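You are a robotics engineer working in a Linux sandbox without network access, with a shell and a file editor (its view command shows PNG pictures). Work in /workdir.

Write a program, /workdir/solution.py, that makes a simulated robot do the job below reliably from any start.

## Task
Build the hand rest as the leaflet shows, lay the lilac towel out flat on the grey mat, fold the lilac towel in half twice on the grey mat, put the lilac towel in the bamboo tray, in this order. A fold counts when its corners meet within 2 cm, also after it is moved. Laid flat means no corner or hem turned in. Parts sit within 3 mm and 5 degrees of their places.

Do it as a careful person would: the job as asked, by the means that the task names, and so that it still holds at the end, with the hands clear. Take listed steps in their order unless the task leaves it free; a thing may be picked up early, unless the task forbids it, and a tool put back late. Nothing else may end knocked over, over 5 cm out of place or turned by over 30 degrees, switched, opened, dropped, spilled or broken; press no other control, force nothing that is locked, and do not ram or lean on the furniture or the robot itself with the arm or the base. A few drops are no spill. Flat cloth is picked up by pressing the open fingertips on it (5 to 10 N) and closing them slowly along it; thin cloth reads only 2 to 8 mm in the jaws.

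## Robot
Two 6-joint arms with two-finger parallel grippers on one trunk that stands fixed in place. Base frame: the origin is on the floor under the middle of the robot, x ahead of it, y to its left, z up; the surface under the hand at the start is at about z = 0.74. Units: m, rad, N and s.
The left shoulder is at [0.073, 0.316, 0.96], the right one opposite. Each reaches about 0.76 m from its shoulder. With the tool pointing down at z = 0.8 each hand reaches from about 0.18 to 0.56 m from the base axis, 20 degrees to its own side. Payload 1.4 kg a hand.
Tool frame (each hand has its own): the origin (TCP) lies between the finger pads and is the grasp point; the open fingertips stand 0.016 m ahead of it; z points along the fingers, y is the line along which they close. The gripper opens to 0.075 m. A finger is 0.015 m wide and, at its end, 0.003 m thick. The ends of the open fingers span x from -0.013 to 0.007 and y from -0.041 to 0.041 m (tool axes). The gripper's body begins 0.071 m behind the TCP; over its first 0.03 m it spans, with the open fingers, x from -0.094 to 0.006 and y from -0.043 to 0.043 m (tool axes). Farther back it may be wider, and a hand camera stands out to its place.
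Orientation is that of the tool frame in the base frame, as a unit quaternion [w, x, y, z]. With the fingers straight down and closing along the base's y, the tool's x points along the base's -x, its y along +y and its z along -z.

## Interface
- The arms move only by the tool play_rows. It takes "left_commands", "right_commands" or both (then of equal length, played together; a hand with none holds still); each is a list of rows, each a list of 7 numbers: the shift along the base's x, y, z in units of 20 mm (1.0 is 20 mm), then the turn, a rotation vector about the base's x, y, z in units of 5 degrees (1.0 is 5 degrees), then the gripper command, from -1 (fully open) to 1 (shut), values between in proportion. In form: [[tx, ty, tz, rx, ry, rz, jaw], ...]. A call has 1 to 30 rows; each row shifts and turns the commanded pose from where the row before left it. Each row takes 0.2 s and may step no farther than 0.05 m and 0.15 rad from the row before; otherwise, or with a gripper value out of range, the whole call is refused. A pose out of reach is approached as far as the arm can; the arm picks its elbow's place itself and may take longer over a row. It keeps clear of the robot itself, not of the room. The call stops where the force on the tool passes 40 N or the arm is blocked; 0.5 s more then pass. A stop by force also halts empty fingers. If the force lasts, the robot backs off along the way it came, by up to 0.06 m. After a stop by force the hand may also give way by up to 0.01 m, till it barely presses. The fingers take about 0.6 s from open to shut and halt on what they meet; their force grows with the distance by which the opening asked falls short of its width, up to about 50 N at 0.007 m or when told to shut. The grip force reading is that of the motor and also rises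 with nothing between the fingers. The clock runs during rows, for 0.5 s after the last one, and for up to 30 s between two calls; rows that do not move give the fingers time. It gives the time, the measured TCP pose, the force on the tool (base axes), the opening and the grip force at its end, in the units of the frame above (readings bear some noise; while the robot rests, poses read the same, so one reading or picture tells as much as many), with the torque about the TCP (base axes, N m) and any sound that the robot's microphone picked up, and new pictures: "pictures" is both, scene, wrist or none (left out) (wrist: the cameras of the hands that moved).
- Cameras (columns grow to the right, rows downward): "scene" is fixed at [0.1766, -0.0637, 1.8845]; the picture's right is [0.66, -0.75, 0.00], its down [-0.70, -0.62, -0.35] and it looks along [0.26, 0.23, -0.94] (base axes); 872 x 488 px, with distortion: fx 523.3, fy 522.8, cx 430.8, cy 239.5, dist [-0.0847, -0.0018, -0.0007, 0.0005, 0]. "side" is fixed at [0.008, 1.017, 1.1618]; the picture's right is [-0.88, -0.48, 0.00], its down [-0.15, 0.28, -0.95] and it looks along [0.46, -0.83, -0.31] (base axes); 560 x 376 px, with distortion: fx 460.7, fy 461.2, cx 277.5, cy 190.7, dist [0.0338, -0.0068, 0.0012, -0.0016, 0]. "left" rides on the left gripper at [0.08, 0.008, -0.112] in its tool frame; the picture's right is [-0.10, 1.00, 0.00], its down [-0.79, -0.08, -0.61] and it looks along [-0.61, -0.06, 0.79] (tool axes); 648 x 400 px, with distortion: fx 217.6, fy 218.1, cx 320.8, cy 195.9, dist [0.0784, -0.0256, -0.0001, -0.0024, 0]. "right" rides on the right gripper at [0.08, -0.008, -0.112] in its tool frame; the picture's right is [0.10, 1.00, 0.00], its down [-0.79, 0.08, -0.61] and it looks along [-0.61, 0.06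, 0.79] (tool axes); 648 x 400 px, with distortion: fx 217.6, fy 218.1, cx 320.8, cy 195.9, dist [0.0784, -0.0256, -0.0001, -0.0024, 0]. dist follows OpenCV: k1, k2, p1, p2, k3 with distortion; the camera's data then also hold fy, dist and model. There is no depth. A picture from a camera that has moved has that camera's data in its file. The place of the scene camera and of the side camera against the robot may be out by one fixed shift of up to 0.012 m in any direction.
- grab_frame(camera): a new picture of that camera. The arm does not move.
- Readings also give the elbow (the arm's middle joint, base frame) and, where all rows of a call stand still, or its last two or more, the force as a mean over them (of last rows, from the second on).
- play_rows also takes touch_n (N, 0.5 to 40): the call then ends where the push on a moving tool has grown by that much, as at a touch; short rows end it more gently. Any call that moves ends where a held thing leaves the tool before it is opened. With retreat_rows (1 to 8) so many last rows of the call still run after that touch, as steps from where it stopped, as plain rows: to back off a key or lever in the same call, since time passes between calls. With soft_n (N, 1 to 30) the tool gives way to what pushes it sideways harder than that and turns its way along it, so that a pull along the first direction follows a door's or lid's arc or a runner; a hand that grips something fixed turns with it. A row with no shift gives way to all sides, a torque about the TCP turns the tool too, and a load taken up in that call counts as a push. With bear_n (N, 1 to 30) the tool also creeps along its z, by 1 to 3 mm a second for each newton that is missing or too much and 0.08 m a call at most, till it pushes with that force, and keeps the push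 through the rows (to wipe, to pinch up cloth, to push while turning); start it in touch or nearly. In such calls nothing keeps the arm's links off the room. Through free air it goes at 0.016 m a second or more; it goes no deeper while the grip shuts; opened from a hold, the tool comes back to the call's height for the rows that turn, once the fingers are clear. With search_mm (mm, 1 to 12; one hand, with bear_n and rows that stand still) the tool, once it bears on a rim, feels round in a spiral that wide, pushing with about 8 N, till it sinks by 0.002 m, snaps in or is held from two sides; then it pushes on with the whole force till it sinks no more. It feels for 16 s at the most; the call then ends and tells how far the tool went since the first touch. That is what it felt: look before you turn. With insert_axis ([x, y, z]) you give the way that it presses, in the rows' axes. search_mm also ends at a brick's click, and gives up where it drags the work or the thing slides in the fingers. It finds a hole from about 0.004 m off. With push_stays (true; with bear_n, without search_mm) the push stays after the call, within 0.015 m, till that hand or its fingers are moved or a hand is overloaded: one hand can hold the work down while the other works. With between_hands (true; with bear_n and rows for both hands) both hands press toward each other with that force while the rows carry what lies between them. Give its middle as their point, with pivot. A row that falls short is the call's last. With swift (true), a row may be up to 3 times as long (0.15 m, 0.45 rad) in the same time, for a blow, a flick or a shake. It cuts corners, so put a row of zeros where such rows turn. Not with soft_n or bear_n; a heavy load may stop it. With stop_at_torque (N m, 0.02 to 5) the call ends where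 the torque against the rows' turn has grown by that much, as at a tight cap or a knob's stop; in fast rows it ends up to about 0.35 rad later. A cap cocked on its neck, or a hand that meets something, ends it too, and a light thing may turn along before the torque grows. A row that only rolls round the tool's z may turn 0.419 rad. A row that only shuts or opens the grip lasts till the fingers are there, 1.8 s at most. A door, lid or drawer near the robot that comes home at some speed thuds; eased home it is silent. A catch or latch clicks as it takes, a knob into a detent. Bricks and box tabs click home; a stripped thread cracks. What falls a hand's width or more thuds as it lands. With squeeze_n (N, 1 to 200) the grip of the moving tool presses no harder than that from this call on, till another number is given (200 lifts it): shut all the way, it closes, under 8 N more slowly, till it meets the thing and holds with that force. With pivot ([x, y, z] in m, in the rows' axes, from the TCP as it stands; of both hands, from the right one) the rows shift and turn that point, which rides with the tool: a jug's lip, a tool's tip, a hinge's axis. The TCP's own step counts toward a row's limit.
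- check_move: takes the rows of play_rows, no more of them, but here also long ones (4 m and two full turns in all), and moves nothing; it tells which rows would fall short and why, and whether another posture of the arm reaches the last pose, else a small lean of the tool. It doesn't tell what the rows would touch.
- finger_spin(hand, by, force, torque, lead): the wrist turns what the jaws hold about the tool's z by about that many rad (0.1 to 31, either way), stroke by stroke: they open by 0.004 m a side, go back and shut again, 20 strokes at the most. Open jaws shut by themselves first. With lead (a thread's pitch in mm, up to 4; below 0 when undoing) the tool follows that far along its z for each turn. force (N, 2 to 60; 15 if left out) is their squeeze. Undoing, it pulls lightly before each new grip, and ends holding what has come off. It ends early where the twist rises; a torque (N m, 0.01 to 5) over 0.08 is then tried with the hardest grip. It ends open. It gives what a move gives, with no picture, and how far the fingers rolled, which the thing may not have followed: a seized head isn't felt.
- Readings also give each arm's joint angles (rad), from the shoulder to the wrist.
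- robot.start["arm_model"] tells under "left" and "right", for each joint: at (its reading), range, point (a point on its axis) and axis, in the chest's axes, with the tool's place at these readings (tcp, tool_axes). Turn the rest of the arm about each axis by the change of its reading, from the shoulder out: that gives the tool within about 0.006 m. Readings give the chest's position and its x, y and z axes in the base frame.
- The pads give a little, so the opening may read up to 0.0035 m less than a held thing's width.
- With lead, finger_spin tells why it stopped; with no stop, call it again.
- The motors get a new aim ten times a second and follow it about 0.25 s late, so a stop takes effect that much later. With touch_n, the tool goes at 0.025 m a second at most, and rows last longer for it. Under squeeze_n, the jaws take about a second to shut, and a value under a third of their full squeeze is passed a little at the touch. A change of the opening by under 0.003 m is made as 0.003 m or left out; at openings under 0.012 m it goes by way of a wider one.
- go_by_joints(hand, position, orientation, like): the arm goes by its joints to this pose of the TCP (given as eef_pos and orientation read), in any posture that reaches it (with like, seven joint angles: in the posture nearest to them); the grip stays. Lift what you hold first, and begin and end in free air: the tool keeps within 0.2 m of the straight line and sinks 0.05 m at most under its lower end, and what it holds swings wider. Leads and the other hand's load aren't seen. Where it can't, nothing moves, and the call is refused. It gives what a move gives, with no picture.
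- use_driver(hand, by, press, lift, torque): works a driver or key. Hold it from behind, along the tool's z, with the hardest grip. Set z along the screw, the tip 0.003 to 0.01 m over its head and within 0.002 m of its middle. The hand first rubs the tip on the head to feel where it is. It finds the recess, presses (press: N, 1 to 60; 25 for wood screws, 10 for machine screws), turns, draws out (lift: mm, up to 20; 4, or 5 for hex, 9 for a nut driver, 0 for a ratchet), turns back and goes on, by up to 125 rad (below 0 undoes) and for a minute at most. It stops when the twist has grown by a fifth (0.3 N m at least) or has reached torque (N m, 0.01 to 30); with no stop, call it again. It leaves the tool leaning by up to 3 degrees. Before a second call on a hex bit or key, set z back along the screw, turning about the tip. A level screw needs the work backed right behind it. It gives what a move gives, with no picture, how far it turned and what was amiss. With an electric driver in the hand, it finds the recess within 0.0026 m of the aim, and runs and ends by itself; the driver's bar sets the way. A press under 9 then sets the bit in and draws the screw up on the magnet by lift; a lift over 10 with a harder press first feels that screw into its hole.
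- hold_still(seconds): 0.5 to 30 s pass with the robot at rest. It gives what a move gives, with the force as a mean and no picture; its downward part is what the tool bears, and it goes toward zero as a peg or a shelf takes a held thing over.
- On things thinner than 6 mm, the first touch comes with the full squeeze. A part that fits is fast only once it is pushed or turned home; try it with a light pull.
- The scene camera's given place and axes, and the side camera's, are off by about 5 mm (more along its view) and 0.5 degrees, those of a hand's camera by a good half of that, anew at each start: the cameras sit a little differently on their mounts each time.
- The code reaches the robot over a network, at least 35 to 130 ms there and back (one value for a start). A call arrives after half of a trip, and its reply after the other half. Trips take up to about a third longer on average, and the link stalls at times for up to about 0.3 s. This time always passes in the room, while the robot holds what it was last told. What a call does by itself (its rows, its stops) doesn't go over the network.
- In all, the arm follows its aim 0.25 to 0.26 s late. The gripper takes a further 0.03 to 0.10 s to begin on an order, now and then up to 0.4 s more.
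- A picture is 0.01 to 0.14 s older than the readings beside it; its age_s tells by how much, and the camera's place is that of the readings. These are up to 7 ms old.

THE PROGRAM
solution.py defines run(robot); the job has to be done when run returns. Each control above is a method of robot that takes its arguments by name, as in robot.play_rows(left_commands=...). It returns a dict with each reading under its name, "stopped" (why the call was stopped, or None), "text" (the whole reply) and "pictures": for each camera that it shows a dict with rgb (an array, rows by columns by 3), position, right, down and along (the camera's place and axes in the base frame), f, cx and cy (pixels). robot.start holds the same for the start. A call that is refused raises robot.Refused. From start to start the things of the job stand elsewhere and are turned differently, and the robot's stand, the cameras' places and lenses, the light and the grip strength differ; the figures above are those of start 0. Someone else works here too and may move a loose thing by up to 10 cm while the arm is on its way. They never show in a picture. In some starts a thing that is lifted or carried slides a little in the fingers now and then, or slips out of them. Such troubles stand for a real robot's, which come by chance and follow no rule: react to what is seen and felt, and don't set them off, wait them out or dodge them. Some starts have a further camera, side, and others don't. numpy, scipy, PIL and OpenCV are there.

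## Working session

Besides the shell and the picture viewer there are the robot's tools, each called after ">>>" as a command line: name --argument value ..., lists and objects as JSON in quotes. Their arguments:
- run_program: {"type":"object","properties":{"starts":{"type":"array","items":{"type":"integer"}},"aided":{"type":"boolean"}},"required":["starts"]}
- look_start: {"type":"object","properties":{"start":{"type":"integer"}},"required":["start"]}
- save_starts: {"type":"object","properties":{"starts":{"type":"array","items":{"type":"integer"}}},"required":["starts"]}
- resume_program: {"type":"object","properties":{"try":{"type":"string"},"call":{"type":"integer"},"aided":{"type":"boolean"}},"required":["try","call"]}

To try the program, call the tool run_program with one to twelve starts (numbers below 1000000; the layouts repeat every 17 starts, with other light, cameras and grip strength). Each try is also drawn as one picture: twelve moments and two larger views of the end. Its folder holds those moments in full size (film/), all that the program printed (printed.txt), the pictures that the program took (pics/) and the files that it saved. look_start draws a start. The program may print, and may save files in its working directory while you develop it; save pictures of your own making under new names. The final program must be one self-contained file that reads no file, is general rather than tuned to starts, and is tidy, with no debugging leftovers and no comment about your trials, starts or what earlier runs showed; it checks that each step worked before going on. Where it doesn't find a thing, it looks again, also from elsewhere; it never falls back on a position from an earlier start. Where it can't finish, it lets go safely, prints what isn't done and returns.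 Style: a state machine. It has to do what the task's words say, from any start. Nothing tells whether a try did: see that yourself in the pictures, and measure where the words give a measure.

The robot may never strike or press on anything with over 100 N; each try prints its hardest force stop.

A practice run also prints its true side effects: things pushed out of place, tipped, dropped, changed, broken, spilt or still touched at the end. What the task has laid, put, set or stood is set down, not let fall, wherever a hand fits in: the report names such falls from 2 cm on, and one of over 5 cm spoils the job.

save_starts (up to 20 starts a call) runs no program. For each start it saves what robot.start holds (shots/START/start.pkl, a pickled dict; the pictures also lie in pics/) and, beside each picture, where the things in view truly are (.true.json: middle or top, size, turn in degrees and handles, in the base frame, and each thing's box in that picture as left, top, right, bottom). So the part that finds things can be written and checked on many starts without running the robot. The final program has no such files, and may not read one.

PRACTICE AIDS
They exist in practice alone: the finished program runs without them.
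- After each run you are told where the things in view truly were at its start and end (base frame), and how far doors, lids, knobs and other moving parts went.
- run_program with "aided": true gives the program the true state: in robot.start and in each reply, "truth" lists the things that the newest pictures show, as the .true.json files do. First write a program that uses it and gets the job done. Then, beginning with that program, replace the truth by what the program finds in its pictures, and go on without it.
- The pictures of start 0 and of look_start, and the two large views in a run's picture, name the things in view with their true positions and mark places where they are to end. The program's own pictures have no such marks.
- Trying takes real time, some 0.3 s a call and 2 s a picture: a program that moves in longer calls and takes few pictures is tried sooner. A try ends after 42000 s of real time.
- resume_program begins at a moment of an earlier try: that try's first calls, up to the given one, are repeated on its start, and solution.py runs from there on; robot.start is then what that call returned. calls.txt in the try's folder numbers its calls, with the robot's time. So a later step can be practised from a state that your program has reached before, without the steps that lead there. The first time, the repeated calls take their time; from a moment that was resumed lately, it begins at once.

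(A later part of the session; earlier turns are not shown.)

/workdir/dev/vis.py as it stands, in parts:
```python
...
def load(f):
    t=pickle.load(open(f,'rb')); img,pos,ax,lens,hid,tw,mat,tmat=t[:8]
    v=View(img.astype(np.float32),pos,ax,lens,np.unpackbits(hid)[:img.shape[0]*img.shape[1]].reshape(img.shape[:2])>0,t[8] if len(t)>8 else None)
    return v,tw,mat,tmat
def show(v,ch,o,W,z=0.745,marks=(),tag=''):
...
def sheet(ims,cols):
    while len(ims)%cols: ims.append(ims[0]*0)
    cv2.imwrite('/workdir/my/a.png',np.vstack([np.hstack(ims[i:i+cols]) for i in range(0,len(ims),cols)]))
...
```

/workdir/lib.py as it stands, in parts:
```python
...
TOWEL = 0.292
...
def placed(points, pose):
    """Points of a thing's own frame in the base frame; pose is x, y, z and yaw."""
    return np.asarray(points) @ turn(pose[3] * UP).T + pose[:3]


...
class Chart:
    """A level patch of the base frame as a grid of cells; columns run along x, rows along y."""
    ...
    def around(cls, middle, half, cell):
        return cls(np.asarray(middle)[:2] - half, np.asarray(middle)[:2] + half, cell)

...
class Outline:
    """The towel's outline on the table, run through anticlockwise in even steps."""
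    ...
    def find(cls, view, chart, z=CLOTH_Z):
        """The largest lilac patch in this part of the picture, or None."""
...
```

```bash
cd /workdir && cat src/00_head.py src/30_rig.py src/50_towel_sight.py
```

```text
"""Builds the hand rest, spreads the towel on the mat, folds it twice and lays it in the tray."""

import collections
import contextlib
import functools
import itertools

import cv2
import numpy as np
from scipy import ndimage
from scipy.spatial.transform import Rotation

# Sizes of the things (m).
TABLE_Z = 0.740
MAT_Z = 0.741
MAT_SIZE = (0.400, 0.380)
TOWEL = 0.292
CLOTH_Z = 0.745
FOOT = np.array([0.190, 0.070, 0.018])
HOLES = np.array([[-0.07, 0.0, 0.009], [0.0, 0.0, 0.009], [0.07, 0.0, 0.009]])
HOLE_RADIUS, HOLE_DEPTH = 0.0115, 0.0105
POST = np.array([0.022, 0.022, 0.065])
POST_RADIUS, POST_LENGTH, POST_BEVEL = 0.0102, 0.065, 0.0003
CUSHION, SOCKET_DEPTH = np.array([0.204, 0.056, 0.040]), 0.011
PAD, PAD_ROUNDING = np.array([0.2035, 0.057, 0.022]), 0.0098
REST_HEIGHT = FOOT[2] - HOLE_DEPTH + POST_LENGTH - SOCKET_DEPTH + CUSHION[2]
TRAY, TRAY_WALL, TRAY_Z = np.array([0.210, 0.210, 0.024]), 0.005, 0.745

# The robot (m, rad).
SIDES = ("left", "right")
SIGN = {"left": 1.0, "right": -1.0}
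SHOULDER = {side: np.array([0.06, 0.3 * SIGN[side], 0.96]) for side in SIDES}
SHOULDER_OFFSET, UPPER_ARM, FOREARM, FOREARM_BEND, WRIST = 0.02, 0.264, 0.2523, 0.2402, 0.0741
WRIST_TO_TCP = np.array([0.0442, 0.0, 0.1662])
JOINT_LOW = np.array([-2.5, -1.53, 0.04, -1.535, -1.53, -2.055])
JOINT_HIGH = np.array([2.5, 2.05, 3.05, 1.535, 1.53, 2.055])
STAND = np.array([0.174, 0.46, 0.87])
PARK = np.array([0.13, 0.58, 0.98])
TRAVEL_Z = 0.90
OPEN = 0.075
TIP = 0.016
X, Y, UP = np.eye(3)
BOX_CORNERS = np.array(list(itertools.product((-0.5, 0.5), repeat=3)))


class Trouble(Exception):
    """A step did not work out."""
# ---------------------------------------------------------------------------------------------
# The arms
# ---------------------------------------------------------------------------------------------

# Edges of the open left gripper as its camera sees them (tool frame, mm), clockwise in the picture.
GRIPPER_EDGES = 1e-3 * np.array([
    [-35.0, -61.9, -62.1, 6.4, -62.4, -61.8], [6.4, -60.1, -51.0, 6.2, -45.5, -15.3],
    [6.0, -44.3, -10.6, 5.9, -40.8, 9.2], [-10.5, -37.6, 9.4, -58.4, -37.5, -60.5],
    [-1.8, -17.8, -70.3, -1.8, -0.5, -70.3], [6.1, 7.3, -64.0, 6.1, 24.1, -63.9],
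    [-42.8, 37.6, -37.8, -10.7, 37.5, 13.2], [5.8, 40.7, 7.7, 5.7, 44.2, -11.2],
    [5.8, 45.7, -15.8, 5.6, 58.8, -46.7], [6.3, 61.9, -68.9, -24.8, 62.4, -68.6]]).reshape(-1, 2, 3)
# Corners of a finger from its pad outward, and of the gripper's body (tool frame).
FINGER = 1e-3 * np.array([[6, 0, 16], [-10, 0, 16], [6, 3, 16], [-10, 3, 16], [6, 24, -51], [6, 25, -69],
                          [6, 0, -69], [-70, 0, -69], [-70, 25, -69]])
GRIPPER_BODY = 1e-3 * np.array(list(itertools.product((7, -94), (-45, 45), (-63, -105, -160))))
# The box round the gripper that the robot keeps clear of its own stand.
GRIPPER_HULL = 1e-3 * np.array(list(itertools.product((7, -70), (-63, 63), (16, -70))))

# How far an arm may be from its readings: joint zeros, base shift, base tilt, two link lengths, sag.
ARM_SPREAD = np.r_[np.radians([0.8, 1.5, 1.5, 2.5, 1.5, 2.5]), 0.015, 0.015, 0.004, np.radians([0.8, 1.0]),
                   0.0025, 0.0025, np.radians([0.02, 0.04, 0.15, 0.2])]
SAG = np.radians([0.0, 0.03, 0.04, 0.5, 0.7, 0.0])
MOUNT_SPREAD = np.array([0.003, 0.003, 0.006, 0.005, 0.005, 0.005])


@functools.cache
def hand_shape(opening):
    """Points on the outside of the fingers, the gripper's body and the camera (tool frame)."""
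    fingers = [[x, side * (opening / 2 + out * (0.003 + 0.022 * up)), TIP - 0.085 * up]
               for up in np.linspace(0, 1, 7) for x in np.linspace(-0.011 - 0.058 * up, 0.007, 2 + round(4 * up))
               for side in (-1, 1) for out in (0, 1)]
    rail = itertools.product(np.linspace(-0.094, 0.006, 6), np.linspace(-0.065, 0.065, 7), [-0.071])
    body = itertools.product((-0.094, -0.044, 0.006), np.linspace(-0.05, 0.05, 5), (-0.1, -0.13, -0.16))
    camera = itertools.product((0.065, 0.098), (-0.02, 0.02), (-0.1, -0.125))
    return np.vstack([fingers, list(rail), list(body), list(camera)])


def tip_pose(point, axes):
    """The tool pose that has the fingertips at the point."""
    return Solid(point - TIP * axes[:, 2], axes)


def read_pose(reply, side):
    w, x, y, z = reply[side + "_orientation"]
    return np.array(reply[side + "_eef_pos"], float), Rotation.from_quat([x, y, z, w]).as_matrix()


class Posture:
    """A tool pose as the motors read it; tells where things on the hand truly are."""

    def __init__(self, side, position, axes):
        self.side = side
        self.q = inverse(side, position, axes)[0]
        self.load = gravity_torques(side, self.q)
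        self.read = forward(side, self.q)

    def truly(self, errors, position, axes):
        q = self.q + errors[:6] + self.load * (SAG + np.r_[0.0, errors[13:17], 0.0])
        points, _, tool = arm_frames(self.side, q)
        tcp = points[5] + tool @ WRIST_TO_TCP + errors[11:13] @ unit(np.diff(points[1:4], axis=0))
        tilt = turn([errors[9], errors[10], 0.0])
        tcp = SHOULDER[self.side] + errors[6:9] + tilt @ (tcp - SHOULDER[self.side])
        change = tilt @ tool @ self.read[1].T
        return tcp + change @ (position - self.read[0]), change @ axes


class Hand:
    """One arm: its calibration and its latest readings, as true poses."""

    def __init__(self, rig, side):
        self.rig, self.side = rig, side
        self.errors = np.zeros(len(ARM_SPREAD))
        self.mount = np.zeros(6)
        self.opening = OPEN

    def true_pose(self, position, axes):
        return Posture(self.side, position, axes).truly(self.errors, position, axes)

    def read_for(self, position, axes):
        """The reading at which the tool truly has this pose."""
        guess = position, axes
        for _ in range(3):
            there = self.true_pose(*guess)
            guess = guess[0] + position - there[0], axes @ there[1].T @ guess[1]
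        return guess

    @property
    def pose(self):
        return Solid(*self.true_pose(*read_pose(self.rig.reply, self.side)))

    @property
    def position(self):
        return self.pose[0]

    @property
    def axes(self):
        return self.pose[1]

    @property
    def fingertips(self):
        position, axes = self.pose
        return position + TIP * axes[:, 2]

    @property
    def width(self):
        return float(self.rig.reply[self.side + "_width"])

    @property
    def holds(self):
        return self.opening == 0.0 and self.width > 0.0001

    def reaches(self, position, axes, margin=0.1, room=0.0):
        """Whether the arm gets to this pose within its joints' ranges and clear of the robot's own stand."""
        position = position - self.errors[6:9]
        q, span = inverse(self.side, position, axes)
        q -= self.errors[:6]
        if span > 0.502 or np.any(q < JOINT_LOW + margin) or np.any(q > JOINT_HIGH - margin):
            return False
        hull, points = position + GRIPPER_HULL @ axes.T, position + hand_shape(0.05) @ axes.T
        in_stand = np.all(np.c_[hull[:, 0], np.abs(hull[:, 1]), hull[:, 2]] < STAND + room, axis=1)
        return not in_stand.any() and np.linalg.norm((points - SHOULDER[self.side])[:, :2], axis=1).min() > 0.08

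    def leant(self, tips, axes, tilt):
        """The tool pose with the fingertips at a point, leant outward from these axes."""
        return tip_pose(tips, turn(-tilt * bearing(azimuth(self.side, tips) + np.pi / 2)) @ axes)

    def least_tilt(self, tips, axes):
        """How far the fingers must point outward (or inward, below zero) from these axes to reach the point."""
        return next((tilt for tilt in sorted(np.arange(-0.45, 1.3, 0.025), key=abs)
                     if self.reaches(*self.leant(tips, axes, tilt), room=0.014)), np.inf)

    def route(self, points, orientations):
        """Poses with the fingertips at the points, each leant outward as far as it and its neighbours need."""
        tilts = np.array([self.least_tilt(*step) for step in zip(points, orientations)])
        if np.inf in tilts:
            raise Trouble("the way is out of the %s hand's reach" % self.side)
        tilts = np.where(tilts < -0.01, tilts, ndimage.maximum_filter1d(tilts, 3))
        return [self.leant(*step) for step in zip(points, orientations, tilts)]

    def corrected(self, view, reply):
        """A picture of this hand's camera with its true pose, and with the gripper blanked out."""
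        position, axes = read_pose(reply, self.side)
        view = view.nudged(self.mount)
        hidden = np.zeros(view.hidden.shape, np.uint8)
        finger = FINGER + reply[self.side + "_width"] / 2 * Y
        for part in (finger, finger * [1, -1, 1], GRIPPER_BODY):
            pixels = np.clip(view.pixels(position + part @ axes.T), -2000, 2000)
            cv2.fillConvexPoly(hidden, cv2.convexHull(pixels.round().astype(np.int32)), 1)
        view = view.standing(*Posture(self.side, position, axes).truly(self.errors, view.position, view.axes))
        view.hidden = grown(hidden, 3)
        return view

    def look(self):
        return self.corrected(self.rig.grab(self.side), self.rig.reply)

    def move(self, position, axes=None, **options):
        """Goes there in a straight line."""
        return self.rig.follow({self.side: [(position, self.axes if axes is None else axes)]}, **options)

    def settle(self, position, axes, within=0.0008):
        """Goes there and takes up what the soft joints leave over."""
        for _ in range(4):
            stopped = self.move(position, axes, speed=0.12, rest=1)
            if stopped or norm(self.position - position) < within:
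                return stopped
        return None

    def over(self, position, axes):
        """The way up from a pose to where the hand clears everything, drawn in as far as the arm's reach asks."""
        way = [(position, axes)]
        for z in np.linspace(position[2], TRAVEL_Z, 4)[1:] if position[2] < TRAVEL_Z - 0.01 else []:
            position = at_height(position, z)
            while not self.reaches(position, axes, 0.05) and norm((position - SHOULDER[self.side])[:2]) > 0.36:
                position = position - 0.005 * bearing(azimuth(self.side, position))
            way.append((position, axes))
        return way

    def way_to(self, position, axes):
        """Up, across and down to the pose."""
        up, down = self.over(*self.pose), self.over(position, axes)[::-1]
        return up[1:] + self.swing(*down[0], up[-1]) + down[1:]

    def travel(self, position, axes):
        if self.rig.follow({self.side: self.way_to(position, axes)}):
            raise Trouble("the %s hand was stopped on its way" % self.side)

    def swing(self, position, axes, start=None):
        """The way there that turns each joint evenly."""
        start, end = inverse(self.side, *(start or self.pose))[0], inverse(self.side, position, axes)[0]
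        count = 1 + int(np.abs(end - start).max() / 0.25)
        return [forward(self.side, start + (end - start) * k / count) for k in range(1, count)] + [(position, axes)]

    def grip(self, opening, rows=1, **options):
        """Takes the jaws to this opening over so many rows."""
        steps = np.linspace(max(self.opening, self.width) if opening < self.opening else self.width, opening, rows + 1)
        self.opening = opening
        return self.rig.play({self.side: [row_for(0 * X, 0 * X, w) for w in steps[1:]]}, **options)


def row_for(shift, spin, opening):
    """One row of play_rows from a shift (m), a rotation vector (rad) and the jaws' opening (m)."""
    return np.r_[shift / 0.02, spin / np.radians(5), np.clip(1 - 2 * opening / OPEN, -1, 1)].tolist()


class Rig:
    """The robot, moved and seen through its calibration."""

    def __init__(self, robot):
        self.robot, self.reply = robot, robot.start
        self.hands = {side: Hand(self, side) for side in SIDES}
        self.left, self.right = self.hands["left"], self.hands["right"]
        self.scene_change = np.zeros(6)
        self.greys = {}

    def grab(self, camera):
        view = View.of(self.robot.grab_frame(camera=camera)["pictures"][camera])
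        view.grey = self.greys.get(camera)
        return view

    def scene(self):
        return self.grab("scene").nudged(self.scene_change)

    def play(self, rows, **options):
        """Plays rows for one hand or both; gives the reason if that stopped early."""
        count = len(next(iter(rows.values())))
        size = int(np.ceil(count / np.ceil(count / 30)))
        for first in range(0, count, size):
            part = {side + "_commands": some[first:first + size] for side, some in rows.items()}
            self.reply = self.robot.play_rows(**part, **options)
            if self.reply["stopped"]:
                return self.reply["stopped"]
            if "out of reach" in self.reply["text"]:
                return "out of reach"
        return None

    def follow(self, routes, speed=0.22, rest=0, **options):
        """Moves the hands together through their lists of poses, then rests for some rows."""
        legs = max(len(route) for route in routes.values())
        now = {side: read_pose(self.reply, side) for side in routes}
        rows = {side: [] for side in routes}
        for leg in range(legs):
            steps = {}
            for side, route in routes.items():
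                goal = self.hands[side].read_for(*route[min(leg, len(route) - 1)])
                steps[side] = goal[0] - now[side][0], turn_between(now[side][1], goal[1])
                now[side] = goal
            count = 1 + int(max(max(norm(shift) / (0.2 * speed), norm(spin) / 0.14) for shift, spin in steps.values()))
            for side, (shift, spin) in steps.items():
                rows[side] += [row_for(shift / count, spin / count, self.hands[side].opening)] * count
        for side in routes:
            rows[side] += [row_for(0 * X, 0 * X, self.hands[side].opening)] * rest
        return self.play(rows, **options)

    def park(self, *hands):
        """Swings the hands up and out to their sides, clear of the table and of the scene camera's view."""
        for _ in range(3):
            places = {hand: (PARK * [1, SIGN[hand.side], 1], tool_axes(1.3 * SIGN[hand.side]))
                      for hand in hands or self.hands.values()}
            routes = {hand.side: hand.way_to(*place) for hand, place in places.items()
                      if norm(hand.position - place[0]) > 0.04}
            if not routes or not self.follow(routes):
                return
# ---------------------------------------------------------------------------------------------
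# Seeing the towel and the tray
# ---------------------------------------------------------------------------------------------

Corner = collections.namedtuple("Corner", "tip inward angle score place")


class Outline:
    """The towel's outline on the table, run through anticlockwise in even steps."""

    STEP = 0.002

    def __init__(self, chart, mask, unknown, z):
        contour = max(cv2.findContours(mask.astype(np.uint8), cv2.RETR_EXTERNAL, cv2.CHAIN_APPROX_NONE)[0], key=len)
        cells = contour[::-1 if cv2.contourArea(contour, True) < 0 else 1, 0]
        points = ndimage.gaussian_filter1d(chart.place(cells), 1.5, axis=0, mode="wrap")
        run = np.r_[0.0, np.cumsum(np.linalg.norm(np.diff(points, axis=0), axis=1))]
        even = np.arange(0, run[-1], self.STEP)
        self.points = np.stack([np.interp(even, run, points[:, 0]), np.interp(even, run, points[:, 1]),
                                np.full(len(even), z)], 1)
        self.seen = np.interp(even, run, grown(unknown, 3)[cells[:, 1], cells[:, 0]]) == 0
        self.area = cv2.contourArea(self.points[:, :2].astype(np.float32))
        self.middle = at_height(chart.points[mask].mean(0), z)

    @classmethod
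    def find(cls, view, chart, z=CLOTH_Z):
        """The largest lilac patch in this part of the picture, or None."""
        tint = tints(view)
        drawn, shown = chart.drawn(view, z, np.dstack([tint[..., :2].min(2), tint[..., 0] - tint[..., 1], tint[..., 2]]))
        lilac, reddish, bright = np.moveaxis(drawn, 2, 0)
        likely = shown & (lilac > 0.1) & (reddish < 0.25) & (bright > -0.5)
        core = largest(grown(likely, -0.004 / chart.cell))
        if core.sum() * chart.cell ** 2 < 6e-4:
            return None
        mask = shown & (lilac > 0.55 * np.median(lilac[core])) & (reddish < 0.3)
        mask &= bright > np.median(bright[core]) - 1.0
        mask = grown(grown(ndimage.binary_fill_holes(mask), -1), 1)
        labels = ndimage.label(mask)[0]
        unknown = ~shown
        unknown[[0, -1]] = unknown[:, [0, -1]] = True
        return cls(chart, labels == np.bincount(labels[core]).argmax(), unknown, z)

    def stretch(self, first, last):
        return np.arange(first, last) % len(self.points)

    def corner_at(self, index, span):
        """How the outline would be read as two straight hems that meet here."""
        lines, crooked = [], 0.0
        for sign in (1, -1):
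            some = (index + sign * np.arange(3, round(span / self.STEP))) % len(self.points)
            some = some[np.cumprod(self.seen[some]) > 0]
            if len(some) < 7:
                return None
            middle = self.points[some].mean(0)
            _, spread, axes = np.linalg.svd(self.points[some] - middle, full_matrices=False)
            lines.append((middle, axes[0] * np.sign(axes[0] @ (middle - self.points[index]))))
            crooked += spread[1] / np.sqrt(len(some))
        (ahead, onward), (behind, backward) = lines
        angle = np.arctan2(np.cross(onward, backward)[2], onward @ backward)
        if not 0.5 < angle < 2.4:
            return None
        tip = crossing(ahead, onward, behind, backward)
        blunt = np.linalg.norm(self.points - tip, axis=1).min()
        misfit = ((angle - np.pi / 2) / 0.4) ** 2 + (blunt / 0.008) ** 2 + (crooked / 0.002) ** 2
        inward = unit(onward + backward)
        return Corner(tip + inward * max(0.0, blunt - 0.003), inward, angle, 1 / (1 + misfit), index)

    def corners(self, span=0.04):
        """The pointed places of the outline in their order, each scored as a corner of the cloth."""
        ahead, behind = (unit(np.roll(self.points, shift, 0) - self.points) for shift in (-7, 7))
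        bend = np.pi - np.arctan2(np.cross(ahead, behind)[:, 2], (ahead * behind).sum(1)) % (2 * np.pi)
        peaks = np.flatnonzero((bend == ndimage.maximum_filter1d(bend, 21, mode="wrap")) & (bend > 0.55) & self.seen)
        return [corner for corner in (self.corner_at(index, span) for index in peaks) if corner]

    def between(self, first, second):
        """The length of the outline from one corner on to another."""
        return (second.place - first.place) % len(self.points) * self.STEP

    def frame(self):
        """The four-sided figure that fits the outline: near right, far right, far left and near left corner."""
        box = cv2.boxPoints(cv2.minAreaRect(self.points[:, :2].astype(np.float32)))
        box = np.array(sorted((at_height(point, self.middle[2]) for point in box),
                              key=lambda point: heading(point - at_height(box.mean(0), 0))))
        sides = []
        for start, end in zip(box, np.roll(box, -1, 0)):
            local = Solid.level((start + end) / 2, heading(end - start))
            along, inward, _ = local.own(self.points).T
            near = (np.abs(along) < 0.4 * norm(end - start)) & (inward < 0.03)
            slope, offset = np.polyfit(along[near], inward[near], 1) if near.sum() > 15 else (0.0, 0.0)
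            sides.append((local.points(offset * Y), local.axes @ unit([1.0, slope, 0.0])))
        return np.array([crossing(*sides[k - 1], *sides[k]) for k in range(4)])

    def is_rectangle(self, depth, width, within):
        """Whether the towel lies as a rectangle of this size, squarely before the robot."""
        frame = self.frame()
        sides = np.linalg.norm(frame - np.roll(frame, -1, 0), axis=1)
        strays = [abs(cv2.pointPolygonTest(frame[:, :2].astype(np.float32), point[:2].tolist(), True))
                  for point in self.points]
        LOG("rectangle", sides, np.max(strays), heading(frame[1] - frame[0]))
        return (np.all(np.abs(sides - [depth, width] * 2) < within) and max(strays) < within
                and abs(heading(frame[1] + frame[2] - frame[0] - frame[3])) < 0.25)

    def frame_corners(self):
        frame = self.frame()
        return [Corner(point, unit(unit(before - point) + unit(after - point)), np.pi / 2, 1.0, 0)
                for before, point, after in zip(np.roll(frame, 1, 0), frame, np.roll(frame, -1, 0))]

    def edge_near(self, edge, length):
        """The middle of the straight edge of this length that lies about there; None if there is none."""
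        local = Solid.level(edge.tip, heading(edge.inward))
        inward, along, _ = local.own(self.points[self.seen]).T
        side = (np.abs(along) < 0.35 * length) & (np.abs(inward) < 0.025)
        if side.sum() < 20:
            return None
        slope, offset = np.polyfit(along[side], inward[side], 1)
        ends = [along[(np.abs(inward - offset - 0.028) < 0.016) & (np.abs(along - end) < 0.03)]
                for end in (length / 2, -length / 2)]
        if min(map(len, ends)) < 5:
            return None
        middle = np.mean([np.median(end) for end in ends])
        return edge._replace(tip=local.points([offset + slope * middle, middle, 0.0]),
                             inward=local.axes @ unit([1.0, -slope, 0.0]))

    def corner_near(self, corner):
        """The square corner that takes in the layers which lie about there; None if they lie elsewhere."""
        local = Solid.level(corner.tip, heading(corner.inward) - np.pi / 4)
        own = local.own(self.points[self.seen])
        near = own[np.abs(own).max(1) < 0.055]
        outermost = np.percentile(near, 15, axis=0) if len(near) > 20 else None
        return None if outermost is None or norm(outermost) > 0.03 else corner._replace(tip=local.points(outermost))

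    def beyond(self, solid, size):
        """How far the outline stands out over a level rectangle."""
        return float((np.abs(solid.own(self.points)[:, :2]) - np.array(size[:2]) / 2).max())


def find_tray(view, mat):
    """The bamboo tray, which is redder than the table round it; None if it doesn't show."""
    chart = Chart(mat[:2] + [-0.22, -0.65], mat[:2] + [0.42, 0.0], 0.003)
    red, blue, _ = np.moveaxis(chart.drawn(view, TABLE_Z + TRAY[2] - 0.004, tints(view))[0], 2, 0)
    wood, on_mat = blue < -0.2, chart.under(flat_outline(MAT_SIZE, mat, 0.02)[0])
    if not wood.any():
        return None
    redder = np.where(wood, ramp(red - np.median(red[wood]), 0.015, 0.085), 0.25 * ~on_mat)
    score, middle, yaw = chart.best_rectangle(redder, TRAY - 0.004, 0.018, np.radians(np.arange(-44, 46, 2)))
    LOG("tray", score, middle, yaw)
    return Solid.level(at_height(middle, TABLE_Z + TRAY[2] / 2), yaw) if score > 0.35 else None


def drop_before(mat):
    """The space before the mat, where the table ends, as a box."""
    return Solid.level(placed([-MAT_SIZE[0] / 2 - 0.124, 0.0, -0.05], mat), mat[3]), np.array([0.2, 2.0, 0.1])


def rim_of(tray):
    """The tray's four walls as boxes."""
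    walls = [tray.spun(k * np.pi / 2) for k in range(4)]
    return [(Solid(wall.points((TRAY[0] - TRAY_WALL) / 2 * X), wall.axes), np.r_[TRAY_WALL, TRAY[1:]]) for wall in walls]
```

```bash
cd /workdir && grep -n "^def \|^class \|^    def " src/10_geom.py src/20_camera.py src/40_calib.py src/45_parts_sight.py src/55_transfer.py src/57_assembly.py | sed 's/src\///' ; cat src/20_camera.py; echo "DevJob.MOST_TRIES=dict(Job.MOST_TRIES,spread_towel=7,put_away=3,second_fold=3,first_fold=2,survey_parts=16)" > dev/x.py
```

```text
10_geom.py:5:def norm(v):
10_geom.py:9:def unit(v):
10_geom.py:14:def wrap(angle, period=2 * np.pi):
10_geom.py:18:def heading(v):
10_geom.py:22:def bearing(angle):
10_geom.py:26:def at_height(point, z):
10_geom.py:30:def crossing(start, direction, other_start, other_direction):
10_geom.py:35:def turn(vector):
10_geom.py:40:def turn_between(start, end):
10_geom.py:45:class Solid(collections.namedtuple("Solid", "middle axes")):
10_geom.py:49:    def level(cls, middle, yaw=0.0):
10_geom.py:53:    def yaw(self):
10_geom.py:56:    def points(self, own):
10_geom.py:59:    def own(self, points):
10_geom.py:62:    def carrying(self, other):
10_geom.py:66:    def relative(self, other):
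10_geom.py:70:    def nudged(self, change):
10_geom.py:73:    def raised(self, height):
10_geom.py:76:    def spun(self, angle, axis=UP):
10_geom.py:80:    def toward(self, other, share):
10_geom.py:84:def tool_axes(yaw, tilt=0.0, toward=None):
10_geom.py:90:def tool_yaw(axes):
10_geom.py:94:def arm_frames(side, q):
10_geom.py:107:def forward(side, q):
10_geom.py:112:def inverse(side, position, axes):
10_geom.py:130:def azimuth(side, point):
10_geom.py:134:def gravity_torques(side, q):
10_geom.py:144:def rectangle(size, step):
10_geom.py:155:def placed(points, pose):
20_camera.py:5:class View:
20_camera.py:8:    def __init__(self, image, position, axes, lens, hidden=None, grey=None):
20_camera.py:13:    def of(cls, picture):
20_camera.py:20:    def standing(self, position, axes):
20_camera.py:23:    def nudged(self, change):
20_camera.py:27:    def pixels(self, points):
20_camera.py:38:    def rays(self, pixels):
20_camera.py:43:    def on_level(self, pixels, z):
20_camera.py:47:    def shows(self, pixels, border=2):
20_camera.py:55:def sample(image, pixels):
20_camera.py:62:def blur(image, sigma):
20_camera.py:66:def disc(radius):
20_camera.py:71:def grown(mask, radius):
20_camera.py:77:def largest(mask):
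20_camera.py:83:def outline_in(view, points, outward, along):
20_camera.py:92:def steepest_rise(signal, pixels, normals, reach):
20_camera.py:104:def fit_outlines(outlines, guess, spread, reaches, least_rise):
20_camera.py:130:def robust_step(misses, start, scale, pull):
40_calib.py:13:class Chart:
40_calib.py:16:    def __init__(self, low, high, cell):
40_calib.py:23:    def around(cls, middle, half, cell):
40_calib.py:26:    def cells(self, points):
40_calib.py:29:    def place(self, cells):
40_calib.py:32:    def under(self, points):
40_calib.py:37:    def drawn(self, view, z, image=None):
40_calib.py:44:    def best_rectangle(self, signal, size, band, yaws):
40_calib.py:59:def warmth(image):
40_calib.py:63:def mat_signal(view):
40_calib.py:69:def flat_outline(size, pose, step):
40_calib.py:76:def find_mat(view):
40_calib.py:91:def fit_mount(side, shots):
40_calib.py:109:def mat_border(view, mat):
40_calib.py:132:def fit_arm(hand, shots, mat):
40_calib.py:145:    def misses(x):
40_calib.py:159:def calibrate(hand, mat):
45_parts_sight.py:5:def mat_colour(views, mat):
45_parts_sight.py:12:def tints(view, sigma=1.0):
45_parts_sight.py:18:def ramp(values, low, high):
45_parts_sight.py:22:def colours(view):
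45_parts_sight.py:32:def box_outline(view, solid, size, rounding):
45_parts_sight.py:43:def arc(angles):
45_parts_sight.py:47:def rim_outline(view, foot, hole):
45_parts_sight.py:53:def post_outline(view, post):
45_parts_sight.py:74:def fit_solid(outlines, guess, spread, reaches, least_rise):
45_parts_sight.py:79:def fit_about(fit, view, guess):
45_parts_sight.py:87:def fit_foot(view, guess, spread, reaches):
45_parts_sight.py:90:    def outlines(foot):
45_parts_sight.py:99:def fit_post(view, guess, spread=ON_TABLE, reaches=(9, 4, 2), on_wood=True):
45_parts_sight.py:104:def fit_cushion(view, guess, spread, reaches):
45_parts_sight.py:108:    def outlines(cushion):
45_parts_sight.py:115:def silhouette(view, points):
45_parts_sight.py:122:def post_pixels(view, post):
45_parts_sight.py:127:def box_pixels(view, solid, size):
45_parts_sight.py:131:def seated_post(foot, hole):
45_parts_sight.py:135:def seated_cushion(foot):
45_parts_sight.py:139:def standing_post(place, level=TABLE_Z):
45_parts_sight.py:143:def lying_post(place, yaw, level=TABLE_Z):
45_parts_sight.py:147:def stands(post):
45_parts_sight.py:151:def post_guesses(view, chart, gold, level=TABLE_Z):
45_parts_sight.py:160:def post_near(view, guess, others):
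45_parts_sight.py:172:class Bench:
45_parts_sight.py:177:    def __init__(self, view, mat, before=None):
45_parts_sight.py:191:    def drawn(self, colour, z):
45_parts_sight.py:194:    def find_table(self):
45_parts_sight.py:201:    def find_cushion(self, z):
45_parts_sight.py:208:    def find_foot(self):
45_parts_sight.py:217:    def is_filled(self, hole):
45_parts_sight.py:225:    def find_posts(self):
45_parts_sight.py:244:    def resting(self, post):
45_parts_sight.py:251:    def seated(self):
45_parts_sight.py:254:    def obstacles(self, *without):
45_parts_sight.py:259:    def room(self, *gone):
55_transfer.py:12:def clearance(points, boxes):
55_transfer.py:18:def box_points(size):
55_transfer.py:22:def way_between(start, goal, lift, count=9):
55_transfer.py:29:def plan_transfer(hand, size, choices, goals, boxes):
55_transfer.py:33:    def fits(tool, opening, margin):
55_transfer.py:37:    def stands_at(place, grip, opening, margin):
55_transfer.py:40:    def passes(plan, margin):
55_transfer.py:55:class Load:
55_transfer.py:58:    def __init__(self, hand, plan, name):
55_transfer.py:62:    def __enter__(self):
55_transfer.py:65:    def __exit__(self, kind, *_):
55_transfer.py:76:    def place(self):
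55_transfer.py:79:    def seen_at(self, place):
55_transfer.py:82:    def check(self):
55_transfer.py:86:    def hover(self, place, *points):
55_transfer.py:99:    def take(self, thing, height, squeeze):
55_transfer.py:114:    def go(self, places, **options):
55_transfer.py:119:    def carry(self, goal):
55_transfer.py:128:    def lower(self, goal, height):
55_transfer.py:134:    def press(self, goal, force, **options):
55_transfer.py:141:    def fit_into(self, seat, depth, aside, sight=lambda seat: seat):
55_transfer.py:166:    def release(self):
57_assembly.py:9:def tips_at(point, axes):
57_assembly.py:15:def foot_grips():
57_assembly.py:25:def post_grip(tilt, below=0.012):
57_assembly.py:29:def cushion_grips():
57_assembly.py:36:def spine(middles, yaw, size):
57_assembly.py:41:def least_on(bench, field, middles, yaw, size):
57_assembly.py:46:def spot_costs(hand, bench, middles, yaw, size, off_mat):
57_assembly.py:55:def spots_for(hand, bench, thing, size, room, off_mat, sliding=False):
57_assembly.py:70:def foot_spots(hand, bench, sliding, *gone):
57_assembly.py:74:def foot_cost(hand, bench, foot):
57_assembly.py:78:def cushion_is_in_the_way(hand, bench):
57_assembly.py:85:def plan_foot(hand, bench):
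57_assembly.py:93:def seen_again(fit, view, guess, name):
57_assembly.py:101:def move_foot(hand, plan):
57_assembly.py:113:def take_post(load, bench, post):
57_assembly.py:126:def standing_grips(hand, post):
57_assembly.py:132:def lying_grips(post):
57_assembly.py:141:def post_spots(hand, bench, post):
57_assembly.py:153:def stand_post_up(hand, bench, post):
57_assembly.py:172:def behind_posts(view, posts):
57_assembly.py:180:def fit_one_post(hand, bench, post):
57_assembly.py:190:    def sight(seat):
57_assembly.py:211:def plan_cushion(hand, bench, goals):
57_assembly.py:222:def take_cushion(load, bench):
57_assembly.py:233:def shelve_cushion(hand, bench):
57_assembly.py:244:def fit_the_cushion(hand, bench):
# ---------------------------------------------------------------------------------------------
# Pictures
# ---------------------------------------------------------------------------------------------

class View:
    """A picture with the place, axes and lens of the camera that took it."""

    def __init__(self, image, position, axes, lens, hidden=None, grey=None):
        self.image, self.position, self.axes, self.lens, self.grey = image, position, axes, lens, grey
        self.hidden = np.zeros(image.shape[:2], bool) if hidden is None else hidden

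    @classmethod
    def of(cls, picture):
        left, _, right = np.linalg.svd(np.array([picture["right"], picture["down"], picture["along"]], float).T)
        matrix = np.array([[picture["f"], 0, picture["cx"]], [0, picture.get("fy", picture["f"]), picture["cy"]],
                           [0, 0, 1]], float)
        lens = matrix, np.array(picture.get("dist", np.zeros(5)), float)
        return cls(np.asarray(picture["rgb"], np.float32), np.array(picture["position"], float), left @ right, lens)

    def standing(self, position, axes):
        return View(self.image, position, axes, self.lens, self.hidden, self.grey)

    def nudged(self, change):
        """The same picture from a pose shifted and turned in the camera's own axes."""
        return self.standing(self.position + self.axes @ change[:3], self.axes @ turn(change[3:6]))

    def pixels(self, points):
        local = (np.asarray(points, float) - self.position) @ self.axes
        depth = np.maximum(local[..., 2], 1e-3)
        x, y = local[..., 0] / depth, local[..., 1] / depth
        matrix, (k1, k2, p1, p2, k3) = self.lens
        r2 = np.minimum(x * x + y * y, 3.0)
        gain = 1 + r2 * (k1 + r2 * (k2 + r2 * k3))
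        u = x * gain + 2 * p1 * x * y + p2 * (r2 + 2 * np.minimum(x * x, 3.0))
        v = y * gain + 2 * p2 * x * y + p1 * (r2 + 2 * np.minimum(y * y, 3.0))
        return np.stack([u * matrix[0, 0] + matrix[0, 2], v * matrix[1, 1] + matrix[1, 2]], -1)

    def rays(self, pixels):
        flat = cv2.undistortPointsIter(np.asarray(pixels, float).reshape(-1, 1, 2), *self.lens, None, None,
                                       (3, 30, 1e-6)).reshape(-1, 2)
        return unit(np.c_[flat, np.ones(len(flat))] @ self.axes.T)

    def on_level(self, pixels, z):
        rays = self.rays(pixels)
        return self.position + rays * ((z - self.position[2]) / np.minimum(rays[:, 2], -1e-3))[:, None]

    def shows(self, pixels, border=2):
        """Which of the pixels lie in the picture and not behind the robot."""
        height, width = self.hidden.shape
        u, v = pixels[..., 0], pixels[..., 1]
        inside = (u >= border) & (u <= width - 1 - border) & (v >= border) & (v <= height - 1 - border)
        return inside & ~self.hidden[np.clip(v, 0, height - 1).astype(int), np.clip(u, 0, width - 1).astype(int)]


def sample(image, pixels):
    """The image's values at these (column, row) places."""
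    if image.ndim == 3:
        return np.stack([sample(image[..., c], pixels) for c in range(image.shape[2])], -1)
    return ndimage.map_coordinates(image, [pixels[..., 1], pixels[..., 0]], order=1, mode="nearest")


def blur(image, sigma):
    return cv2.GaussianBlur(np.asarray(image, np.float32), (0, 0), sigma)


def disc(radius):
    size = 2 * int(round(radius)) + 1
    return cv2.getStructuringElement(cv2.MORPH_ELLIPSE, (size, size))


def grown(mask, radius):
    """The mask widened, or for a negative radius narrowed, by so many cells."""
    change = cv2.dilate if radius > 0 else cv2.erode
    return change(mask.astype(np.uint8), disc(abs(radius))) > 0


def largest(mask):
    """The mask's largest connected patch."""
    labels, count = ndimage.label(mask)
    return labels == 1 + np.bincount(labels.ravel())[1:].argmax() if count else mask


def outline_in(view, points, outward, along):
    """The pixels of an outline's points and its outward normals there."""
    pixels = view.pixels(points)
    tangent = unit(view.pixels(points + 1e-4 * along) - pixels)
    normals = np.stack([tangent[..., 1], -tangent[..., 0]], -1)
    out = view.pixels(points + 1e-4 * outward) - pixels
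    return pixels, normals * np.where((normals * out).sum(-1) < 0, -1.0, 1.0)[..., None]


def steepest_rise(signal, pixels, normals, reach):
    """Where along each normal the signal rises most steeply, and by how much a pixel."""
    steps = np.arange(-reach - 1.5, reach + 1.6, 0.5)
    profile = sample(signal, pixels[:, None] + normals[:, None] * steps[:, None])
    slope = (profile[:, 4:] - profile[:, :-4]) / 2
    best = 1 + np.argmax(slope[:, 1:-1], 1)
    before, peak, after = (slope[np.arange(len(slope)), best + k] for k in (-1, 0, 1))
    is_peak = (peak >= before) & (peak >= after)
    shift = steps[best + 2] + 0.25 * np.clip((before - after) / np.minimum(before - 2 * peak + after, -1e-9), -1, 1)
    return pixels + normals * shift[:, None], np.where(is_peak, peak, 0.0)


def fit_outlines(outlines, guess, spread, reaches, least_rise):
    """Fits parameters so that a model's outlines fall on rising edges.

    outlines(parameters) lists (view, signal, points, outward, along) for each part of the outline.
    Gives the parameters and the share of the visible outline that lies on an edge."""
    guess, spread = np.asarray(guess, float), np.asarray(spread, float)
    change, share = np.zeros(len(guess)), 0.0
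    for reach in reaches:
        found, shown = [], 0
        for view, signal, points, outward, along in outlines(guess + change * spread):
            pixels, normals = outline_in(view, points, outward, along)
            edges, rise = steepest_rise(signal, pixels, normals, reach)
            seen = view.shows(pixels)
            shown += seen.sum()
            keep = seen & view.shows(edges) & (rise > least_rise)
            found.append((keep, edges[keep], normals[keep]))

        def misses(x):
            return np.concatenate([((part[0].pixels(part[2][keep]) - edges) * normals).sum(1)
                                   for part, (keep, edges, normals) in zip(outlines(guess + x * spread), found)])

        change = robust_step(misses, change, max(0.4, reach / 5), 0.7)
        share = np.sum(np.abs(misses(change)) < 1.2) / max(shown, 20)
    return guess + change * spread, share


def robust_step(misses, start, scale, pull):
    """Parameters near the start that take up the misses; strays weigh little, and all are pulled toward zero."""
    base, step = misses(start), np.zeros(len(start))
    slopes = np.array([misses(start + nudge) - base for nudge in 1e-3 * np.eye(len(start))]).T / 1e-3
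    for _ in range(20):
        weighted = slopes.T / (1 + ((base + slopes @ step) / scale) ** 2)
        step = -np.linalg.solve(weighted @ slopes + pull ** 2 * np.eye(len(start)), weighted @ base + pull ** 2 * start)
    return start + step
```

```bash
cd /workdir && python3 dev/s_t.py 052 900 | cut -c1-700; cat dev/t_a.py; sed -n 84,160p src/10_geom.py
```

```text
0 t=432.0 k F p p p c @176:0.36 dragr @191:0.84 hang !(the way is out of the right hand's reach) @217:1.0 F1 @239:0.51g19 F2 @258:0.27g23 TRAY w8.8 @280:0.24g32 CHECK
2 t=442.7 k F p p p c @191:0.36 dragr @206:0.97 hang @231:1.0 F1 @255:0.5g11 F2 @274:0.28g22 TRAY w7.2 @297:0.23g25 CHECK
3 t=604.1 k C F !(the foot is not in the hand) F ! F p p p !(the foot is not where it was) p c @256:0.35 dragr !(a corner of the towel could not be pinched) @260:0.35 dragr @287:0.52 dragr @306:0.4 dragl @323:0.37 dragr @340:0.36 dragl @358:0.37 dragr @374:0.39 !(lay the towel out flat, fold the towel once,)
4 t=484.9 k F !(the foot is not where it was) F p p p c @186:0.34 dragr @201:0.8 dragr @219:0.62 hang !(the way is out of the right hand's reach) @244:0.71 hang ! @268:0.99 F1 @290:0.5g16 F2 @309:0.26g18 TRAY w9.0 @331:0.23g28 CHECK
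5 t=451.4 k F p p p c @186:0.35 dragr @201:0.51 !(a hand did not get over the towel) @207:0.51 dragl @222:0.37 dragr @239:0.4 dragr @256:0.4 dragr @273:0.46 dragr @290:0.46 !(lay the towel out flat, fold the towel once,)
7 t=685.5 k F p p p !(the post has turned in the fingers) c @272:0.32 dragr @287:0.97 hang @325:0.98 F1 @348:0.5g15 F2 @367:0.27 dragr !(the towel slipped out of the fingers) @383:0.27 dragr @410:0.39 dragr @440:0.41 dragr @456:0.35 dragl @473:0.43 !(lay the towel out flat, fold the towel once,)
9 t=423.8 k F p p p c @177:0.37 dragr @192:0.58 hang !(the way is out of the left hand's reach) @218:0.99 F1 @240:0.51g9 F2 @258:0.27g15 TRAY w11.1 @283:0.24g22 CHECK
10 t=465.0 k F F p p p c @206:0.32 dragr @221:0.51 hang !(the way is out of the left hand's reach) @248:1.0 F1 @270:0.51g22 F2 @288:0.27g21 TRAY w8.3 @313:0.26g11 CHECK
11 t=478.5 k k F p p p c @199:0.33 dragr @214:0.95 hang @252:0.99 F1 @275:0.52g23 F2 @294:0.29g33 TRAY w6.7 @316:0.25g17 CHECK
12 t=606.2 k F p p !(the post is not in the hand) p p c @200:0.36 dragr @215:0.93 hang @253:1.0 F1 @276:0.51g17 F2 @294:0.27 dragl @322:0.28 dragl @338:0.42 dragr @355:0.33 dragl @383:0.32 dragr @399:0.48 !(lay the towel out flat, fold the towel once,)
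15 t=557.5 k C F p p p c @226:0.3 dragr @241:0.97 !(a corner of the towel could not be pinched) @248:0.97 dragr @263:0.51 dragl @281:0.51 dragl @298:0.36 dragl @315:0.55 hang @365:0.95 !(lay the towel out flat, fold the towel once,)
16 t=461.4 k F p p !(the post is not in the hand) p p c @195:0.34 dragr @210:0.94 hang @235:0.96 F1 @272:0.5g8 F2 @291:0.27g18 TRAY w9.8 @314:0.25g20 CHECK
from vis import *
ims=[]
for f in sys.argv[2:]:
    v,tw,mat,tmat=load(f); c=placed(np.array(tw['own_corners'])-tmat[:3],mat)
    if 'scene' in f:
        ch=Chart.around(c.mean(0)+0.07*X,0.19,0.001)
    else:
        k=np.argmin(np.linalg.norm((c-v.position)[:,:2],axis=1)); ch=Chart.around(c[k],0.06,0.0005)
    ims.append(show(v,ch,None,400,0.748,c,os.path.basename(f)[:14]))
sheet(ims,int(sys.argv[1]))
def tool_axes(yaw, tilt=0.0, toward=None):
    """Fingers down with the camera looking along yaw, then leant by tilt in the heading toward."""
    toward = yaw if toward is None else toward
    return turn(-tilt * bearing(toward + np.pi / 2)) @ turn(yaw * UP) @ turn(np.pi * Y)


def tool_yaw(axes):
    return wrap(heading(axes[:, 1]) - np.pi / 2)


def arm_frames(side, q):
    """A point on each joint's axis, the axes, and the tool's orientation."""
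    base = turn(q[0] * UP)
    shoulder = SHOULDER[side] + SHOULDER_OFFSET * base[:, 0]
    elbow = shoulder + UPPER_ARM * base @ turn(q[1] * Y)[:, 2]
    pitch = elbow + FOREARM * base @ turn((q[1] + q[2] - FOREARM_BEND) * Y)[:, 2]
    hand = base @ turn((q[1] + q[2] + q[3]) * Y)
    wrist = pitch + WRIST * hand[:, 2]
    axes = hand @ turn(q[4] * X) @ turn(q[5] * UP)
    points = np.array([SHOULDER[side], shoulder, elbow, pitch, wrist, wrist])
    return points, np.array([UP, base[:, 1], base[:, 1], base[:, 1], hand[:, 0], axes[:, 2]]), axes


def forward(side, q):
    points, _, axes = arm_frames(side, q)
    return points[5] + axes @ WRIST_TO_TCP, axes


def inverse(side, position, axes):
    """The joint angles for a tool pose, and the span from the shoulder to the wrist."""
    wrist = position - axes @ WRIST_TO_TCP - SHOULDER[side]
    base = heading(wrist)
    back = turn(-base * UP)
    wrist, local = back @ wrist, back @ axes
    swing = -np.arcsin(np.clip(local[1, 2], -1, 1))
    pitch = np.arctan2(local[0, 2], local[2, 2]) % (2 * np.pi)
    rest = (turn(pitch * Y) @ turn(swing * X)).T @ local
    out = wrist[0] - WRIST * np.sin(pitch) - SHOULDER_OFFSET
    high = wrist[2] - WRIST * np.cos(pitch)
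    span = np.hypot(out, high)
    bend = np.arccos(np.clip((span ** 2 - UPPER_ARM ** 2 - FOREARM ** 2) / (2 * UPPER_ARM * FOREARM), -1, 1))
    lift = np.arctan2(out, high) - np.arctan2(FOREARM * np.sin(bend), UPPER_ARM + FOREARM * np.cos(bend))
    elbow = bend + FOREARM_BEND
    return np.array([base, lift, elbow, pitch - lift - elbow, swing, heading(rest[:, 0])]), span


def azimuth(side, point):
    return heading(np.asarray(point)[:2] - SHOULDER[side][:2])


def gravity_torques(side, q):
    """Roughly what the arm's own weight loads each joint with (N m)."""
    points, axes, tool = arm_frames(side, q)
    masses = np.array([0.0, 1.2, 1.0, 0.45, 0.4, 0.7])
    centres = (points + np.roll(points, -1, 0)) / 2
    centres[5] = points[5] + 0.07 * tool[:, 2]
    moments = [(masses[j:, None] * (centres[j:] - points[j])).sum(0) for j in range(6)]
    return (np.cross(moments, -9.81 * UP) * axes).sum(1)


def rectangle(size, step):
    """Points round a centred rectangle, and their outward normals."""
    points, normals = [], []
    for axis, sign in itertools.product((0, 1), (1, -1)):
        normal, along, length = sign * np.eye(3)[axis], np.eye(3)[1 - axis], size[1 - axis]
        count = max(2, round(length / step))
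        points.append(normal * size[axis] / 2 + along * length * ((np.arange(count)[:, None] + 0.5) / count - 0.5))
        normals.append(np.tile(normal, (count, 1)))
    return np.vstack(points), np.vstack(normals)


def placed(points, pose):
    """Points of a thing's own frame in the base frame; pose is x, y, z and yaw."""
    return np.asarray(points) @ turn(pose[3] * UP).T + pose[:3]
```

```bash
cd /workdir && cat dev/vis.py; for r in 048 052; do for d in runs/${r}_start*; do ls $d/*survey_towel_scene.pkl 2>/dev/null | sed -n 2p; done; done > my/l.txt; wc -l my/l.txt; cat > dev/t_b.py <<'E'
from vis import *
ims=[]
for f in sys.argv[3:]:
    v,tw,mat,tmat=load(f); c=placed(np.array(tw['own_corners'])-tmat[:3],mat)
    o=Outline.find(v,Chart(mat[:2]+[-0.32,-0.65],mat[:2]+[0.42,0.35],0.002))
    ch=Chart.around(o.middle,0.24,0.0015)
    ims.append(show(v,ch,o,int(sys.argv[2]),0.748,c,f.split('/')[1][1:]+' '+os.path.basename(f)[1:4]+' %.2f'%(o.area/TOWEL**2)))
sheet(ims,int(sys.argv[1]))
E
python3 dev/t_b.py 6 300 $(cat my/l.txt)
```

```text
import sys; sys.path.insert(0,'/workdir')
from lib import *
import pickle,glob,os
np.set_printoptions(precision=3,suppress=True,linewidth=200)
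def load(f):
    t=pickle.load(open(f,'rb')); img,pos,ax,lens,hid,tw,mat,tmat=t[:8]
    v=View(img.astype(np.float32),pos,ax,lens,np.unpackbits(hid)[:img.shape[0]*img.shape[1]].reshape(img.shape[:2])>0,t[8] if len(t)>8 else None)
    return v,tw,mat,tmat
def show(v,ch,o,W,z=0.745,marks=(),tag=''):
    d,sh=ch.drawn(v,z); d[~sh]*=0.4; k=W/max(ch.shape)
    g=np.log(0.45)/np.log(d.mean()/255); im=cv2.resize((255*(d/255)**min(g,1)).astype(np.uint8)[:,:,::-1].transpose(1,0,2)[::-1,::-1].copy(),None,fx=k,fy=k)
    P=lambda p:tuple(int(round(x)) for x in ((np.array(ch.shape)-0.5-ch.cells(p)[::-1])*k-0.5))
    if o:
        for p in o.points[::2]: cv2.circle(im,P(p),0,(0,255,255),1)
        for c in o.corners():
            cv2.line(im,P(c.tip),P(c.tip+0.02*c.inward),(0,0,255),1); cv2.putText(im,f'{c.score*100:.0f}',P(c.tip-0.012*c.inward),0,0.45,(0,0,255),1)
    for p in marks: cv2.circle(im,P(p),4,(0,255,0),1)
    out=np.zeros((W,W,3),np.uint8); out[:im.shape[0],:im.shape[1]]=im[:W,:W]; cv2.putText(out,tag,(3,14),0,0.45,(0,255,0),1); return out
def sheet(ims,cols):
    while len(ims)%cols: ims.append(ims[0]*0)
    cv2.imwrite('/workdir/my/a.png',np.vstack([np.hstack(ims[i:i+cols]) for i in range(0,len(ims),cols)]))
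def loadT(f):
    v,tw,mat,tmat=load(f); T=pickle.load(open(f,'rb'))[9]; mine=lambda p:placed(np.array(p)-tmat[:3],mat)
    P={n:Solid.level(mine(T[n]['centre']),np.radians(T[n]['yaw'])+mat[3]) for n in ('hand rest foot','wrist cushion') if n in T}
    P['posts']=[Solid.level(mine(t['centre'])) for t in T['posts'] if t['tilt']<20]; P['lying']=[mine(t['centre']) for t in T['posts'] if t['tilt']>=20]
    return v,P,mat
def overlay(v,pts,centre,half,W,tag=''):
    k=W/(2*half); c=np.array(centre).round(); M=np.array([[k,0,-k*(c[0]-half)],[0,k,-k*(c[1]-half)]])
    im=cv2.warpAffine(v.image[:,:,::-1],M,(W,W),flags=cv2.INTER_CUBIC).clip(0,255); g=np.log(0.45)/np.log(max(im.mean(),20)/255); im=(255*(im/255)**min(g,1)).astype(np.uint8)
    for p in pts:
        px=v.pixels(p)
        for q in px[v.shows(px)]: cv2.circle(im,tuple((M@np.r_[q,1]*16).round().astype(int).tolist()),14,(255,0,0),-1,cv2.LINE_AA,4)
    im=np.ascontiguousarray(im[::-1,::-1]); cv2.putText(im,tag,(3,14),0,0.45,(0,255,0),1); return im
23 my/l.txt
```

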